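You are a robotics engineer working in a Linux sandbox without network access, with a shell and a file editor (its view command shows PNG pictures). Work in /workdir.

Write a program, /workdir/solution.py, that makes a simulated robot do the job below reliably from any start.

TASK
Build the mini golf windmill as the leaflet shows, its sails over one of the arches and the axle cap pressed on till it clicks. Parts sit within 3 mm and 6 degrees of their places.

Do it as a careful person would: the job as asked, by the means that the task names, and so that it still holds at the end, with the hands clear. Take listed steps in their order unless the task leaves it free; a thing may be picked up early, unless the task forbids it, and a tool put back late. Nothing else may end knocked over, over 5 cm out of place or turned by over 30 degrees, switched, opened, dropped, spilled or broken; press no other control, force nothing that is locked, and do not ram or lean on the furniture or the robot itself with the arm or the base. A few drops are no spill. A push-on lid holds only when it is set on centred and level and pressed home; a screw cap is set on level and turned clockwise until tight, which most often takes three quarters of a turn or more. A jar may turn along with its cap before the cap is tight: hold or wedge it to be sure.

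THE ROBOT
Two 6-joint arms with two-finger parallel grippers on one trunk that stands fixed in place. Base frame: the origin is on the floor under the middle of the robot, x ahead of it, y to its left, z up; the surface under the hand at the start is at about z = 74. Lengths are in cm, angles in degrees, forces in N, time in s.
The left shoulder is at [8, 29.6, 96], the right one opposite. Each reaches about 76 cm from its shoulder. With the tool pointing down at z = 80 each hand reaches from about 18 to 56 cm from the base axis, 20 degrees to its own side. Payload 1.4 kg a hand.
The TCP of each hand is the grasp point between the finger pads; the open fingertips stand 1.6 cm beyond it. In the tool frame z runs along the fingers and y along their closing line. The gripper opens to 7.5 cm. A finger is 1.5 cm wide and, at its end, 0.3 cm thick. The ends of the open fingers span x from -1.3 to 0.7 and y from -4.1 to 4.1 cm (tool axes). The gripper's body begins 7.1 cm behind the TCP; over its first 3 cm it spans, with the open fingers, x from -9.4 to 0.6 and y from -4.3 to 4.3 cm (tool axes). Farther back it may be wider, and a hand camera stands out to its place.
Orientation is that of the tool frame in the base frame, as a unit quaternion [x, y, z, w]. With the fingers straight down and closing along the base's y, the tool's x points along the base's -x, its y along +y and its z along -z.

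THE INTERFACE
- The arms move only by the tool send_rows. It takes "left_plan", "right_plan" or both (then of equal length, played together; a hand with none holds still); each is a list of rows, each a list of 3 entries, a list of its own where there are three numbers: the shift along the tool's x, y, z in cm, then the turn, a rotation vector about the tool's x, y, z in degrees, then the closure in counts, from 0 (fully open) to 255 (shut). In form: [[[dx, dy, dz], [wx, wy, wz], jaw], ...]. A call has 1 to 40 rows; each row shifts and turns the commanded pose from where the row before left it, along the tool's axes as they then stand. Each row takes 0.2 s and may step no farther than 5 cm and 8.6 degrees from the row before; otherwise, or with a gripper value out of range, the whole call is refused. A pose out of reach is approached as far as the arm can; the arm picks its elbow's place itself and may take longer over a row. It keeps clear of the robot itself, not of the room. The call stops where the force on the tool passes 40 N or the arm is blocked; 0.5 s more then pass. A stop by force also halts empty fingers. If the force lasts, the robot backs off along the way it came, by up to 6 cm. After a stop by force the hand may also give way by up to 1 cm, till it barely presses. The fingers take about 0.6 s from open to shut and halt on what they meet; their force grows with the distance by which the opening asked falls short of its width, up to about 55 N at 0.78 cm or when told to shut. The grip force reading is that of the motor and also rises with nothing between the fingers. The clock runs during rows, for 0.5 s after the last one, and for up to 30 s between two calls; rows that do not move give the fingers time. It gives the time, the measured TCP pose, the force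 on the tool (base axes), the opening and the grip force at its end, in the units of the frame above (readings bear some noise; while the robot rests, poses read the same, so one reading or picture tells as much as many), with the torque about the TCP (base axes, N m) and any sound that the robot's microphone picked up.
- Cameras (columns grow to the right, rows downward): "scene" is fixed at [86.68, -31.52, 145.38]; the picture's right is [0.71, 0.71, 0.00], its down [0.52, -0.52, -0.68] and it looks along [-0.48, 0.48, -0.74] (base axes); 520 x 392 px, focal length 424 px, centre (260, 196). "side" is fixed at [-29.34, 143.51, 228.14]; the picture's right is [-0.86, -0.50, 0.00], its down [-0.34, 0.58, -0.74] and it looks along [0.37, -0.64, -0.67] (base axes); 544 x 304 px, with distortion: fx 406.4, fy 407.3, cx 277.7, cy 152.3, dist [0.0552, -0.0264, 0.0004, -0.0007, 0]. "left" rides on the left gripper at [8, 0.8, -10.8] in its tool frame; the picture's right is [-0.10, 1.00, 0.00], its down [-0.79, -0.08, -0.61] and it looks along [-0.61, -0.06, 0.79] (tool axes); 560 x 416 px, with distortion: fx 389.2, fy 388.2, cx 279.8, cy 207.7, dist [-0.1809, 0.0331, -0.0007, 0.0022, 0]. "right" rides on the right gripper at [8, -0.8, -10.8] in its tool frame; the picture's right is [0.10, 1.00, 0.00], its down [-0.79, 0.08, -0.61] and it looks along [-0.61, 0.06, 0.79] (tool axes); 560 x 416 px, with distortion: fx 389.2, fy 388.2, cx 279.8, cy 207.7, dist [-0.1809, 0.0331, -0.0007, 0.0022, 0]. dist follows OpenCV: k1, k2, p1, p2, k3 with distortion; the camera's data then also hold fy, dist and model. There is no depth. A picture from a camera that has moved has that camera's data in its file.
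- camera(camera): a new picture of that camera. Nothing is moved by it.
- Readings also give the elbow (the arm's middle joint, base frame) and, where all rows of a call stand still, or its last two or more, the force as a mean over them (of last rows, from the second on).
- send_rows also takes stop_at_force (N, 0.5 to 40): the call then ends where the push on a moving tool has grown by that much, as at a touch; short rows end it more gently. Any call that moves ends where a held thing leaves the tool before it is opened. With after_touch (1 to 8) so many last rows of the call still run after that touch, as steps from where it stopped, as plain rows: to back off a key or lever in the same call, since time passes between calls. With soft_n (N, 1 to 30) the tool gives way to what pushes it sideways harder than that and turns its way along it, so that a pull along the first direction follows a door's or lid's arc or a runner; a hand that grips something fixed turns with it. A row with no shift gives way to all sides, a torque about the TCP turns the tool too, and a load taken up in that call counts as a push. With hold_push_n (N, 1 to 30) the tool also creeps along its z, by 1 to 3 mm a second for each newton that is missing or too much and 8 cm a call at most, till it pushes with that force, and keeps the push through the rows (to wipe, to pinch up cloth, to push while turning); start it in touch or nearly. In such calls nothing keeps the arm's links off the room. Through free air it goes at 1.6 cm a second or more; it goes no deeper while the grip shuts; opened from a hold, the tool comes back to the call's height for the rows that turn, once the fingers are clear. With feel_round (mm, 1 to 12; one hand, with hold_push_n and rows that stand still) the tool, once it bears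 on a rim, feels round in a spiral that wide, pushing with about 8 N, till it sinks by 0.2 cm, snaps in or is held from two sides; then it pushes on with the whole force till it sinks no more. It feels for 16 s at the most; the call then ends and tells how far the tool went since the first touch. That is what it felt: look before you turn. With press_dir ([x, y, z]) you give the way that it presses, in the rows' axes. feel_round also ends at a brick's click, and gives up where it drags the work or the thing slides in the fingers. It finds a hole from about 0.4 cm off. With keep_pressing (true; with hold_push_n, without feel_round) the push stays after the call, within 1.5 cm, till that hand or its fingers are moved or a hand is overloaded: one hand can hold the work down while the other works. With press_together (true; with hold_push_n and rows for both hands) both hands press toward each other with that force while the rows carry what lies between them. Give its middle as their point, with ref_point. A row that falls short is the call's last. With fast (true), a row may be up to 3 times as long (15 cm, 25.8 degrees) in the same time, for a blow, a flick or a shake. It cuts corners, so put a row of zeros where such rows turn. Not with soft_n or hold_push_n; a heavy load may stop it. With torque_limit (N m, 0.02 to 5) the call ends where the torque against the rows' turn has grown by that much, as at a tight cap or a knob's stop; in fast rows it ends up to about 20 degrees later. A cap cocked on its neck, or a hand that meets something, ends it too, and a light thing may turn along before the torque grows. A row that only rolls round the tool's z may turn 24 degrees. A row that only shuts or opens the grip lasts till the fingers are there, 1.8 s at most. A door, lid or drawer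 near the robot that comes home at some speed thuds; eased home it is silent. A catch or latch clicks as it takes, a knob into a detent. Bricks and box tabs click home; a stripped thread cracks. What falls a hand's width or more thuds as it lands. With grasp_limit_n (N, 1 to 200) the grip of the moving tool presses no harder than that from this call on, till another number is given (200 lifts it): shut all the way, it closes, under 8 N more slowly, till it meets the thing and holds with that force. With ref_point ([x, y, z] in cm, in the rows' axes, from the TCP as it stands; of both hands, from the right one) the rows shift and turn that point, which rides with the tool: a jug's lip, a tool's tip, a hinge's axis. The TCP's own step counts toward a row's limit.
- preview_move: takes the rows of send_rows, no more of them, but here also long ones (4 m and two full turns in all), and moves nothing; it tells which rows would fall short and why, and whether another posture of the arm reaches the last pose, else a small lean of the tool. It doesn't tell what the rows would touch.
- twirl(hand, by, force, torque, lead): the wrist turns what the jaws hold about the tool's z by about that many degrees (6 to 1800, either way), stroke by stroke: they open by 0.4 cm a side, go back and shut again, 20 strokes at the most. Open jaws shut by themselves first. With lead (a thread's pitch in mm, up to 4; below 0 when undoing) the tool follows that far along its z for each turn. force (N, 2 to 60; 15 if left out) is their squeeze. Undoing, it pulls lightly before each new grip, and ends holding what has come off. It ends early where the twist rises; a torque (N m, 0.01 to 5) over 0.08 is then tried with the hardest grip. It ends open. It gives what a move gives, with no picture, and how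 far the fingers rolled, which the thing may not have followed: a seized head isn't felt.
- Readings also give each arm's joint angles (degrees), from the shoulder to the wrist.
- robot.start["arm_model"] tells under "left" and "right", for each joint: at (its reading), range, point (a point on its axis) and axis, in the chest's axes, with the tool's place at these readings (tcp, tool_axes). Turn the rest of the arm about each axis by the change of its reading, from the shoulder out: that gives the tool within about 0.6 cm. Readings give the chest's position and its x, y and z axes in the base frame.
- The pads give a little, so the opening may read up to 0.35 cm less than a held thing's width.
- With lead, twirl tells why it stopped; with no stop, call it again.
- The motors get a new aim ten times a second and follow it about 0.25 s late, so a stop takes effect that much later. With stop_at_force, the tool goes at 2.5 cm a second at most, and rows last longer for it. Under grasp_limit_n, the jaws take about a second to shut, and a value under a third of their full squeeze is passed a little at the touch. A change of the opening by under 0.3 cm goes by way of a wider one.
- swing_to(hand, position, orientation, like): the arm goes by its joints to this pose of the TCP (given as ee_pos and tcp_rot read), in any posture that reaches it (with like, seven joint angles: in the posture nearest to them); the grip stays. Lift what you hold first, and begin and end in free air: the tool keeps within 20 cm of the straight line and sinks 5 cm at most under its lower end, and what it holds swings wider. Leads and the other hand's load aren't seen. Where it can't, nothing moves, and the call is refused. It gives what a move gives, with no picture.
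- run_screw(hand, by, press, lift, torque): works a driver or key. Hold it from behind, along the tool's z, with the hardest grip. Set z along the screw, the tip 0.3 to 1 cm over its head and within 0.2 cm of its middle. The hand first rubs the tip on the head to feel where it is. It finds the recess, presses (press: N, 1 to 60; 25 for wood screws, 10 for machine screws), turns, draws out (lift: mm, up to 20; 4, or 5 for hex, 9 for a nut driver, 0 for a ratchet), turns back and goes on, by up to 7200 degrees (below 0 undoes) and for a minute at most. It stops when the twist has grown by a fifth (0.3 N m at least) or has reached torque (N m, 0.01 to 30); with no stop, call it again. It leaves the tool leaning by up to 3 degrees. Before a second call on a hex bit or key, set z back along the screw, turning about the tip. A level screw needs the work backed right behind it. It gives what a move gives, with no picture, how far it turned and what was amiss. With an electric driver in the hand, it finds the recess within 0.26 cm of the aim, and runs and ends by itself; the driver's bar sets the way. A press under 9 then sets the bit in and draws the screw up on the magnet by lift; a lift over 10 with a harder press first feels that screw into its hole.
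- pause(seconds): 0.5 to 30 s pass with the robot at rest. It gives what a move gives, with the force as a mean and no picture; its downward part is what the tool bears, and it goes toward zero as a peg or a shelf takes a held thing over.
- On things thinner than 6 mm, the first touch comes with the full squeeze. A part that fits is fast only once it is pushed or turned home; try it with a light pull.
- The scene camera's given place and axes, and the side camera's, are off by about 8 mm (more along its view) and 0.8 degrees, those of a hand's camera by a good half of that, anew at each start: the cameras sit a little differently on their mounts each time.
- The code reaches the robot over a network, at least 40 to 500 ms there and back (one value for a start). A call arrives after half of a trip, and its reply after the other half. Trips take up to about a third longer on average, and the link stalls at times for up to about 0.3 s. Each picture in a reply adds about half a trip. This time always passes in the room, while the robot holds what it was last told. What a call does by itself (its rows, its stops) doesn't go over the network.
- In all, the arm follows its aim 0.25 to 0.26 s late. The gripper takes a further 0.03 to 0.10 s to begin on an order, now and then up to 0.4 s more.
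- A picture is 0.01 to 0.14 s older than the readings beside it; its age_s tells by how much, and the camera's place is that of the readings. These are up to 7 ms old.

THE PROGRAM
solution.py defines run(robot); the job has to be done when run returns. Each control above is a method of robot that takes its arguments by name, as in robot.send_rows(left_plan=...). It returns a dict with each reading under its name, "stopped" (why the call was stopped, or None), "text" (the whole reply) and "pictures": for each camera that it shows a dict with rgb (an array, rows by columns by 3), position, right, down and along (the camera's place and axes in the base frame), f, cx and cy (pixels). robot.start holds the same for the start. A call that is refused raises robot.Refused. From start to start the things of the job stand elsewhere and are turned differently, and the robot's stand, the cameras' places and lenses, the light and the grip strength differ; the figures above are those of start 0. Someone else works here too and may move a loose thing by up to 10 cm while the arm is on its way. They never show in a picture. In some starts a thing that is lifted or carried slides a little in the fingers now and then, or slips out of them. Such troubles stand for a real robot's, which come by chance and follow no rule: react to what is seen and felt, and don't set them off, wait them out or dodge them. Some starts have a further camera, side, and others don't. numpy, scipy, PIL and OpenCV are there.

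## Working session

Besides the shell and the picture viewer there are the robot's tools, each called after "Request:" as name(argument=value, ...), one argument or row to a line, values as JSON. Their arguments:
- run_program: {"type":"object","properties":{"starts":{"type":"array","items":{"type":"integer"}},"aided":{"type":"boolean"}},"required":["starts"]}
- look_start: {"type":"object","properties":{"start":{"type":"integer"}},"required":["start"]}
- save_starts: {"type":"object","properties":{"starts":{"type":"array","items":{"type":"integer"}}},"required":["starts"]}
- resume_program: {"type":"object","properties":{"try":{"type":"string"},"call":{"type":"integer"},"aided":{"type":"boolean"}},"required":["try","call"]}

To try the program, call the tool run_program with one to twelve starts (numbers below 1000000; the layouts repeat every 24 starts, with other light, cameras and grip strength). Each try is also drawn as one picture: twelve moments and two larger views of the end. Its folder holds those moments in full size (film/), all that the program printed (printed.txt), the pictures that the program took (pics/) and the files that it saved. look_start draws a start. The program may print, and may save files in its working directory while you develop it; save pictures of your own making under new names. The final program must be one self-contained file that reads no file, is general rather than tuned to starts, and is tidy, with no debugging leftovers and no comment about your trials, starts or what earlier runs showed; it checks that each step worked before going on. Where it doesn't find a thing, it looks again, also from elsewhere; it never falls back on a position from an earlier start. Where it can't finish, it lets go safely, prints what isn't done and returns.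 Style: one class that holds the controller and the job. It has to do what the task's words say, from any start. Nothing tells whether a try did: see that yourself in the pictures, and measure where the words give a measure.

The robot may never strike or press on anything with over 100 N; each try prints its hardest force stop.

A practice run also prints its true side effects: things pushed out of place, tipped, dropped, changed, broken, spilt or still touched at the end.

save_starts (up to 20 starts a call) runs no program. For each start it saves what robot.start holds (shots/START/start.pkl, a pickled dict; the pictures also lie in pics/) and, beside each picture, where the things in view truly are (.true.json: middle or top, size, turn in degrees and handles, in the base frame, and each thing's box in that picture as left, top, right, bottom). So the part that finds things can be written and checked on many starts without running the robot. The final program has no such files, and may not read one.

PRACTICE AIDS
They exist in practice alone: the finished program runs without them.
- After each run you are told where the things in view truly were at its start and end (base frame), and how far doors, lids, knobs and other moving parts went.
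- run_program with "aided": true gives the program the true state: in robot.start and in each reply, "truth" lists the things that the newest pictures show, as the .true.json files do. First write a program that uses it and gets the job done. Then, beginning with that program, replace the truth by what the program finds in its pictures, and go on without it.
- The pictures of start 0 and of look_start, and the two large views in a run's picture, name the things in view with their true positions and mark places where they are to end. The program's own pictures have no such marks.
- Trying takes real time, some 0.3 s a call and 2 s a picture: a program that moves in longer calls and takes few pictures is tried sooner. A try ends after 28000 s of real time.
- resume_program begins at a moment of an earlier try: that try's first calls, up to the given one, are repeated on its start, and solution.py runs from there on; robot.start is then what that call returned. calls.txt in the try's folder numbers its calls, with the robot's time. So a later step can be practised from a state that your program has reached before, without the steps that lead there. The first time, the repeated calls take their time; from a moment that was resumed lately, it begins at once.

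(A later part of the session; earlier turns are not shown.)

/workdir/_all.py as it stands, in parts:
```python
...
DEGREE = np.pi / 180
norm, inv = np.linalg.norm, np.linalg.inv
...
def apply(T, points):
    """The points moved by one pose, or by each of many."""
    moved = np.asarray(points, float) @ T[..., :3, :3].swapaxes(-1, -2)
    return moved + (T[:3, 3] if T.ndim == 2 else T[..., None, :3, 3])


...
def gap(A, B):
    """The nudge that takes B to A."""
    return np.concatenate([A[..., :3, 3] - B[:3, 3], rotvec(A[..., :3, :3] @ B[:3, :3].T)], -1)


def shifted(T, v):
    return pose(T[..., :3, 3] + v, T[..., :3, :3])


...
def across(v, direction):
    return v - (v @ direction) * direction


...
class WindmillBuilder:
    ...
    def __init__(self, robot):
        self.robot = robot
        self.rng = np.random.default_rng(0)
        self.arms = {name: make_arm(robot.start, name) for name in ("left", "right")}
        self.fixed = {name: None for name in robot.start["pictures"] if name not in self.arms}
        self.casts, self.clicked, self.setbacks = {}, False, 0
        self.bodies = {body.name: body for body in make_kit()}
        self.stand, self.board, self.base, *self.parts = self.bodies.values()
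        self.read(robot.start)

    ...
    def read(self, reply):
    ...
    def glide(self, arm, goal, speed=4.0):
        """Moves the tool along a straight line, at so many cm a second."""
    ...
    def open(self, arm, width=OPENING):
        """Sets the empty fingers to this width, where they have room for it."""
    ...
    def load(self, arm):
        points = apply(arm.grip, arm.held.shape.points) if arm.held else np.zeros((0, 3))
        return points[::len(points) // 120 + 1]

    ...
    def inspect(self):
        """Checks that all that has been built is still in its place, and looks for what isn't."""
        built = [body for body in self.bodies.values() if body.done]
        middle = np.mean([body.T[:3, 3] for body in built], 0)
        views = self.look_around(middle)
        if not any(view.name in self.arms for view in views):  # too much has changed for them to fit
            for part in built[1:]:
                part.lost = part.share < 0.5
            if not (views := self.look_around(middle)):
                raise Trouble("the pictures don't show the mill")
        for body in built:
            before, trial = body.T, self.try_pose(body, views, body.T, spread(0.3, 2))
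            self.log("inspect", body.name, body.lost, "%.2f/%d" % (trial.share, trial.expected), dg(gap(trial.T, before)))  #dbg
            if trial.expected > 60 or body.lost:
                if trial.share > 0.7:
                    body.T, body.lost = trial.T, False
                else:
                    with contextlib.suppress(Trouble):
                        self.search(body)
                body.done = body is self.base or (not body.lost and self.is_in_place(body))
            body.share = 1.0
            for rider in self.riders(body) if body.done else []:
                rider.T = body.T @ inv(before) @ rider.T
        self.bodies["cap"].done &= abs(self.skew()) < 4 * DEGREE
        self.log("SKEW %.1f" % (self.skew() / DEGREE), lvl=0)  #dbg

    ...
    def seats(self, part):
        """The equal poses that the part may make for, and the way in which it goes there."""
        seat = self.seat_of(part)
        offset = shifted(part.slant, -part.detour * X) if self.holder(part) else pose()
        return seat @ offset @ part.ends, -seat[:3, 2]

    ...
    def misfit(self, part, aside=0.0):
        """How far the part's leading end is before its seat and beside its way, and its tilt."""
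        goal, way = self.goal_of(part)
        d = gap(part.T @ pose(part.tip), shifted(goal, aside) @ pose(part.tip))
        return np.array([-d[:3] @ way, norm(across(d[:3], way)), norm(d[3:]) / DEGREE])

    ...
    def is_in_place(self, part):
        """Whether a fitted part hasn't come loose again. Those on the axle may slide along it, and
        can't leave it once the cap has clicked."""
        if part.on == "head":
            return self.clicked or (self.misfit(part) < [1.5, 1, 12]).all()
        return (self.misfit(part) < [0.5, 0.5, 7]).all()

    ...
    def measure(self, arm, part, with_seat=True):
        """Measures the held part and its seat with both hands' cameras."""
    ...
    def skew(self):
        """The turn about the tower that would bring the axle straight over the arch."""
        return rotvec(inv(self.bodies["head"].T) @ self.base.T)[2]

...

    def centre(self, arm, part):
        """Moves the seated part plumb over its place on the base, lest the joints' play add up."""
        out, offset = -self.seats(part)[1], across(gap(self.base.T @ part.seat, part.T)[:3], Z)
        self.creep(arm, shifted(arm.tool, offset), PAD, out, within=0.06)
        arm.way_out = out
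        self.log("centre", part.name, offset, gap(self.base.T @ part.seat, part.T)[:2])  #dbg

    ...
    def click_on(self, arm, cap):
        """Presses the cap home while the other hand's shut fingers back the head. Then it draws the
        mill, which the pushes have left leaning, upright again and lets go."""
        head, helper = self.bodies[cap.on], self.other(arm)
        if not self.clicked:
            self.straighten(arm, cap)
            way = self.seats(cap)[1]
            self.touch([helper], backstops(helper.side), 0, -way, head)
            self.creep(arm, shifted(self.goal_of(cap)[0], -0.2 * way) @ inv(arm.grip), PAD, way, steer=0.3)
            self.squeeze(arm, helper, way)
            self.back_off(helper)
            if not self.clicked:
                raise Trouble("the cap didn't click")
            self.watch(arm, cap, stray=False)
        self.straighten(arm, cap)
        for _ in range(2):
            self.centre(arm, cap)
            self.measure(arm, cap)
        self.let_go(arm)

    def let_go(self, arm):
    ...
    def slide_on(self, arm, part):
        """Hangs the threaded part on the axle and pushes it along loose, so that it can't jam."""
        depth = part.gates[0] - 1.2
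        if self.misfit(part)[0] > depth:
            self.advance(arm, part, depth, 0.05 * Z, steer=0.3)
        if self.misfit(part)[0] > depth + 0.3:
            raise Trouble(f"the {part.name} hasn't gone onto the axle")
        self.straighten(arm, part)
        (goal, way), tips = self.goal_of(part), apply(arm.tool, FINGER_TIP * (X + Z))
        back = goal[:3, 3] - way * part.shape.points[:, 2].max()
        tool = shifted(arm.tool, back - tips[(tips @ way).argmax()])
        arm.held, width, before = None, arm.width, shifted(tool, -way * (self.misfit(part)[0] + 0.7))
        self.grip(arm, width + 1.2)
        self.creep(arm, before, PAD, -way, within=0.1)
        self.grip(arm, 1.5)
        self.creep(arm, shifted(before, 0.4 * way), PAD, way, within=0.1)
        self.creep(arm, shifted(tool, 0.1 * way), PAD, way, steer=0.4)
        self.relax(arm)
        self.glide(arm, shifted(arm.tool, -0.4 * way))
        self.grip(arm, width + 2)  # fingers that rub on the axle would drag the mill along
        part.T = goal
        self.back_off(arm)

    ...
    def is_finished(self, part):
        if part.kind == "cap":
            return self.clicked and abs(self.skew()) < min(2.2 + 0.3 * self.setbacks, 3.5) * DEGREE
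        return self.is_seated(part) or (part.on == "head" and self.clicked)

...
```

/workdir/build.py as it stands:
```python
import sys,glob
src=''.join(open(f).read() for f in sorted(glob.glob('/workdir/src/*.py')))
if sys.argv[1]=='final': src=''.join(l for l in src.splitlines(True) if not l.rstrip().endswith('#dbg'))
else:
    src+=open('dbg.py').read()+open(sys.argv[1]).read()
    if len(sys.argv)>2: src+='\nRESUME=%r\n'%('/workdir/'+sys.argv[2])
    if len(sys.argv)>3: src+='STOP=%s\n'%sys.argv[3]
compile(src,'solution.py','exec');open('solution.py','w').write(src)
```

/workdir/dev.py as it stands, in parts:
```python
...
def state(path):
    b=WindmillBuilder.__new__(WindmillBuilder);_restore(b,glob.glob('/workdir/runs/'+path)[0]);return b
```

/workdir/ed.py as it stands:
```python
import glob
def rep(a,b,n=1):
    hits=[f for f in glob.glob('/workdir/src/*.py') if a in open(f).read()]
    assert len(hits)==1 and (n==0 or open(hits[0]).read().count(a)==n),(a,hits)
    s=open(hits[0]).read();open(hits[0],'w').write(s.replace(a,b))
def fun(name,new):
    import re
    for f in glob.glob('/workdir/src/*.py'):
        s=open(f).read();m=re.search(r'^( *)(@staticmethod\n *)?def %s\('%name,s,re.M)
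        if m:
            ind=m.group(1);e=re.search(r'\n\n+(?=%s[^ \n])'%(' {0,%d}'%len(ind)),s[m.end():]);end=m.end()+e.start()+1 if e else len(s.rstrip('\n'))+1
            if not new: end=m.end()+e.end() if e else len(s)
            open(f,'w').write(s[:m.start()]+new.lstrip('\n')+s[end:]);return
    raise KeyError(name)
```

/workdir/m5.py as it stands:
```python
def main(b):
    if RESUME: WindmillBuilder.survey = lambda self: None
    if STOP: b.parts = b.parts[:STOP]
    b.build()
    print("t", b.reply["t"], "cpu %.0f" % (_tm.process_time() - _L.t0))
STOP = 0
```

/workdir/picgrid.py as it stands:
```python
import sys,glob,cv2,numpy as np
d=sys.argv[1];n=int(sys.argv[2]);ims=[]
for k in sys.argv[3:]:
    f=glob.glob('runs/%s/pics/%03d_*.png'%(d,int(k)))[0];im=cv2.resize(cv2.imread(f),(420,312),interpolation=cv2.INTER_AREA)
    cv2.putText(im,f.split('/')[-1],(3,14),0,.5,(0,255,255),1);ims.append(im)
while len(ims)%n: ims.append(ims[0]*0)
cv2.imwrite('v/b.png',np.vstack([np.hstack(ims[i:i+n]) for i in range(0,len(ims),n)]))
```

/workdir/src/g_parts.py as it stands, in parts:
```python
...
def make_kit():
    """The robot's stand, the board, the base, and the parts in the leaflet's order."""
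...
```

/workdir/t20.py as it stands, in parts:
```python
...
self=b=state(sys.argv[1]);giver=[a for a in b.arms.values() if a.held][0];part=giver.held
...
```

```bash
cd /workdir && cat > e1.py <<'E'
from ed import *
rep('''        self.glide(arm, shifted(arm.tool, -0.4 * way))
''','''        self.glide(arm, shifted(arm.tool, -1.4 * way))
''')
rep('''        """Whether a fitted part hasn't come loose again. Those on the axle may slide along it, and
        can't leave it once the cap has clicked."""''','''        """Whether a fitted part hasn't come loose again. The head may turn on the tower, and those
        on the axle may slide along it. They can't leave it once the cap has clicked."""''')
rep('''        return (self.misfit(part) < [0.5, 0.5, 7]).all()''','''        return (self.misfit(part) < [0.5, 0.5, 25 if part.kind == "head" else 7]).all()''')
E
python3 e1.py; cat > t60.py <<'E'
exec(open('dev.py').read())
T={216:(.05,.2),218:(-.05,.1),219:(-.05,0),220:(.05,.1),222:(.25,.2),223:(-.05,.2),224:(.15,0),227:(.05,-.1),228:(.05,0),229:(.05,.1),230:(.05,0),239:(.15,.1)}
for s,t in T.items():
    d='runs/054_start%d'%s;L=open(d+'/log.txt').read();R=pickle.load(open(d+'/rec.pkl','rb'));seat=[p for p in make_kit() if p.name=='cap'][0].seat
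    n=int(re.findall(r'\d +(\d+) +\d+ sits cap',L)[-1]);b=state('054_start%d/state_cap_done.pkl'%s)
    f=lambda B:np.r_[apply(inv(B['base']),B['cap'][:3,3])[:2],apply(inv(B['base']),B['head'][:3,3])[:2]].round(2)
    print(s,t,'hand',f([v for v in R[1] if v[0]<n-2][-1][5]),'sits',f([v for v in R[1] if v[0]<=n][-1][5]),'end',f(R[1][-1][5]),re.findall(r'centre cap (\[.*?\])',L)[-2:])
E
python3 t60.py | sed -E 's/ +/ /g; s/\[ /[/g; s/ \]/]/g; s/(^|[^0-9])0\.([0-9])/\1.\2/g'; grep -n "def on_axle" -A4 src/g_parts.py; grep -n "seat" src/g_parts.py | cut -c1-150
```

```text
216 (.05, .2) hand [-6.09 -.05 .02 .02] sits [-5.78 .16 .31 .14] end [-5.95 .1 .09 -.05] ['[-.69 -.05 0.]', '[-.24 .13 0.]']
218 (-.05, .1) hand [-6. -.03 -.04 -.07] sits [-5.94 .08 .21 .03] end [-5.99 .11 .11 -.05] ['[-.55 -.18 0.]', '[-.23 -.03 0.]']
219 (-.05, 0) hand [-5.97 .09 .05 .1] sits [-5.99 .02 .15 .05] end [-5.99 .01 .14 .08] ['[-.18 -.13 0.]', '[-.23 -.13 0.]']
220 (.05, .1) hand [-5.89 .17 .17 .14] sits [-5.86 .19 .19 .18] end [-5.89 .14 .16 .07] ['[-.15 -.3 0.]', '[-.16 -.15 0.]']
222 (.25, .2) hand [-6.01 .03 .09 -.03] sits [-6.01 .1 .12 .03] end [-5.62 .07 .45 -.06] ['[-.02 -.09 0.]', '[-.04 -.06 0.]']
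223 (-.05, .2) hand [-6.01 -.09 .06 -.22] sits [-6.1 -0. .04 -.16] end [-6.07 .13 .02 0.] ['[-.04 .05 0.]', '[-.06 .06 0.]']
224 (.15, 0) hand [-6.05 .13 .12 .06] sits [-6.01 .15 .11 .1] end [-5.86 .09 .19 .04] ['[-.1 -.18 0.]', '[-.09 -.16 0.]']
227 (.05, -.1) hand [-5.97 .1 .17 .04] sits [-5.88 .05 .24 -.01] end [-5.87 .03 .18 -.05] ['[-.49 -.03 0.]', '[-.2 -.11 0.]']
228 (.05, 0) hand [-6.12 -.11 .05 -.02] sits [-5.97 -.01 .16 .02] end [-5.9 -.01 .18 -.04] ['[-.16 .18 0.]', '[-.11 .18 0.]']
229 (.05, .1) hand [-6.01 .11 .08 .13] sits [-6. .19 .07 .16] end [-5.95 .17 .1 .06] ['[-.05 -.51 0.]', '[-.12 -.22 0.]']
230 (.05, 0) hand [-6.05 -.05 .08 .08] sits [-5.98 -.1 .16 .07] end [-5.86 .06 .18 .1] ['[-.3 -.15 0.]', '[-.22 -.14 0.]']
239 (.15, .1) hand [-5.94 .01 .18 -.04] sits [-5.89 .14 .24 .06] end [-5.78 .13 .32 .08] ['[-.11 -.06 0.]', '[-.07 -.01 0.]']
105:    def on_axle(x):
106-        return pose([AXLE_ROOT - x, 0, AXLE_Z], turn(Y, -90))
107-
108-    return [
109-        make_body("stand", "stand"),
49:def make_part(name, kind, grasps, twins, rests, on, seat, gates, tip, rack=None):
50:    """A part that goes, along its own -z, to `seat` in the frame of the body `on`.
53:    distances from the seat at which it has to find an opening, `tip` the level of its leading end,
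61:    # its seat, and leaning toward the robot as far as the slots allow. A leaning wall would wedge in
67:                     costs=costs, twins=twins, round=len(twins) > 2, rests=rests, on=on, seat=seat,
```

```bash
cd /workdir && cat > e1.py <<'E'
from ed import *
rep('''    def centre(self, arm, part):
        """Moves the seated part plumb over its place on the base, lest the joints' play add up."""
        out, offset = -self.seats(part)[1], across(gap(self.base.T @ part.seat, part.T)[:3], Z)
''','''    def off_plumb(self, part):
        """The shift that would bring the part plumb over its place on the base."""
        return across(gap(self.base.T @ part.seat, part.T)[:3], Z)

    def centre(self, arm, part):
        """Sets the held, seated part plumb, lest the joints' play add up."""
        out, offset = -self.seats(part)[1], self.off_plumb(part)
''')
rep('''            return self.clicked and abs(self.skew()) < min(2.2 + 0.3 * self.setbacks, 3.5) * DEGREE
''','''            return self.clicked and norm(self.off_plumb(part)) < self.leeway and abs(self.skew()) < 3.5 * DEGREE
''')
rep('''        self.bodies["cap"].done &= abs(self.skew()) < 4 * DEGREE
        self.log("SKEW %.1f" % (self.skew() / DEGREE), lvl=0)  #dbg''','''        self.bodies["cap"].done &= self.is_finished(self.bodies["cap"])
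        self.log("SKEW %.1f" % (self.skew() / DEGREE), self.clicked and self.off_plumb(self.bodies["cap"])[:2], lvl=0)  #dbg''')
rep('''            self.centre(arm, cap)
            self.measure(arm, cap)
''','''            self.centre(arm, cap)
            self.measure(arm, cap)
        self.leeway += 0.04
''')
rep('''        self.casts, self.clicked, self.setbacks = {}, False, 0
''','''        self.casts, self.clicked, self.setbacks = {}, False, 0
        self.leeway = 0.22  # how far off plumb the cap may end; it grows with each effort to centre it
''')
E
python3 e1.py; awk 'length>112 && !/#dbg$/' src/*.py; grep -l "left the tool" runs/*/printed.txt | tr '\n' ' '; for s in 256 257; do ls runs/055_start$s/pics | grep -E "scene.png" | sort -n | tr -d 'a-z_.' | tr '\n' ' '; echo; done
```

```text
runs/035_start132/printed.txt runs/055_start256/printed.txt runs/055_start257/printed.txt 000 001 012 060 136 207 363 483 556 638 722 811 833 957 
000 001 012 059 296 417 523 631 706 735 826 916 1016 1109 1207 1216 1226 
```

```bash
cd /workdir && ls runs/055_start256/pics | grep png | sort -n | awk -F_ '$1>=811 && $1<=890' | tr '\n' ' '; echo; ls runs/055_start257/pics | grep png | sort -n | awk -F_ '$1>=706 && $1<=916' | sed 's/.png//; s/eft//; s/ight//' | tr '\n' ' '
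```

```text
811_scene.png 812_side.png 819_right.png 825_right.png 833_scene.png 834_side.png 840_right.png 844_right.png 848_right.png 853_right.png 860_right.png 874_left.png 875_right.png 882_left.png 883_right.png 
706_scene 707_side 714_l 723_l 735_scene 736_side 743_l 747_l 751_l 757_l 766_l 779_l 780_r 789_l 790_r 795_l 796_r 803_l 804_r 812_l 813_r 823_l 824_r 826_scene 827_side 834_l 844_l 856_l 857_r 864_l 865_r 873_l 874_r 880_l 881_r 888_l 889_r 897_l 898_r 905_l 909_l 914_l 916_scene 
```

```bash
cd /workdir && python3 picgrid.py 055_start257 4 723 735 747 813 856 889 897 905 && cp v/b.png v/c.png && python3 picgrid.py 055_start256 4 825 833 840 860 && python3 -c "
import cv2,numpy as np
cv2.imwrite('v/b.png',cv2.resize(np.vstack([cv2.imread('v/b.png'),cv2.imread('v/c.png')]),None,fx=.85,fy=.85,interpolation=cv2.INTER_AREA))"
```

```text
(no output)
```

View /workdir/v/b.png

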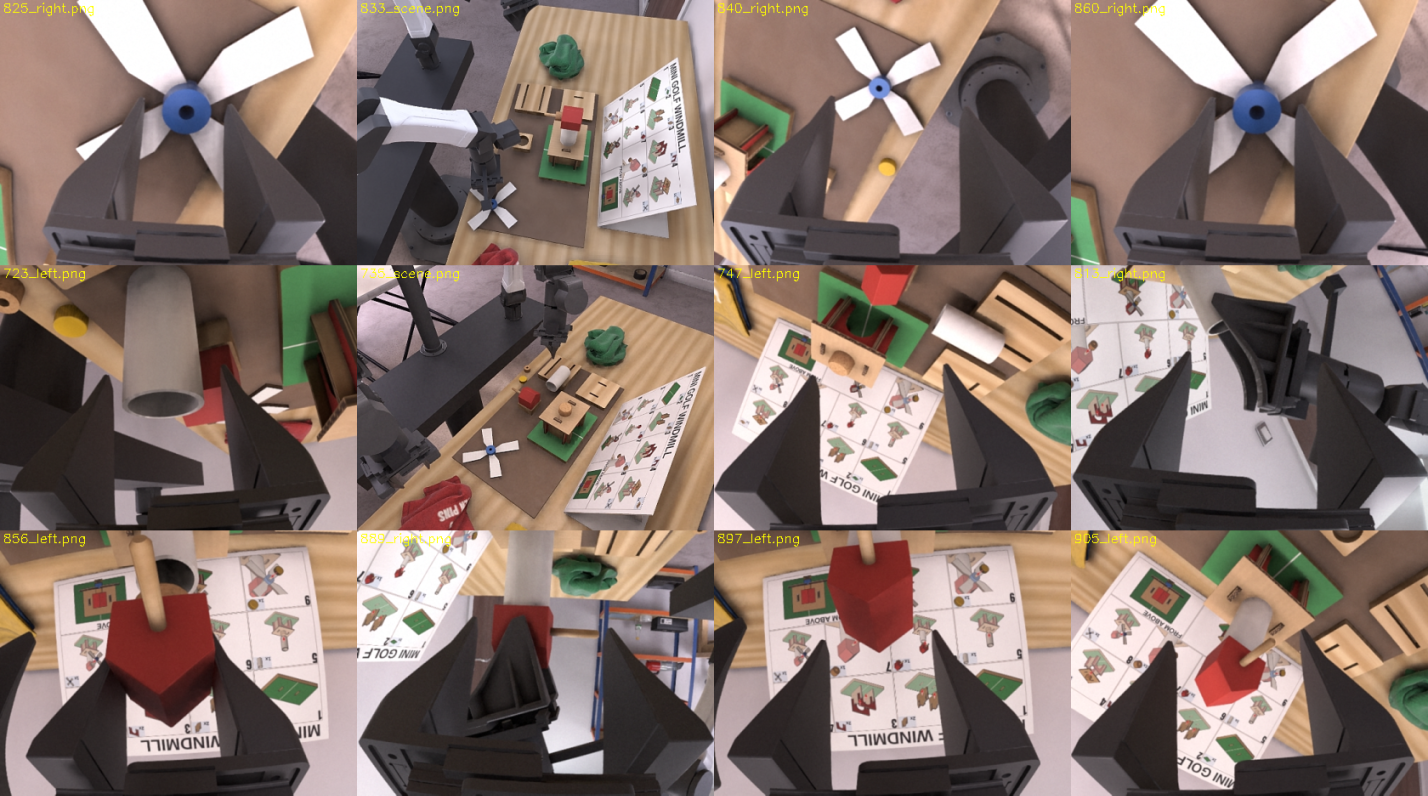

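```bash
cd /workdir && python3 build.py m5.py && cp -r src old/src_1940
```

```text
(no output)
```

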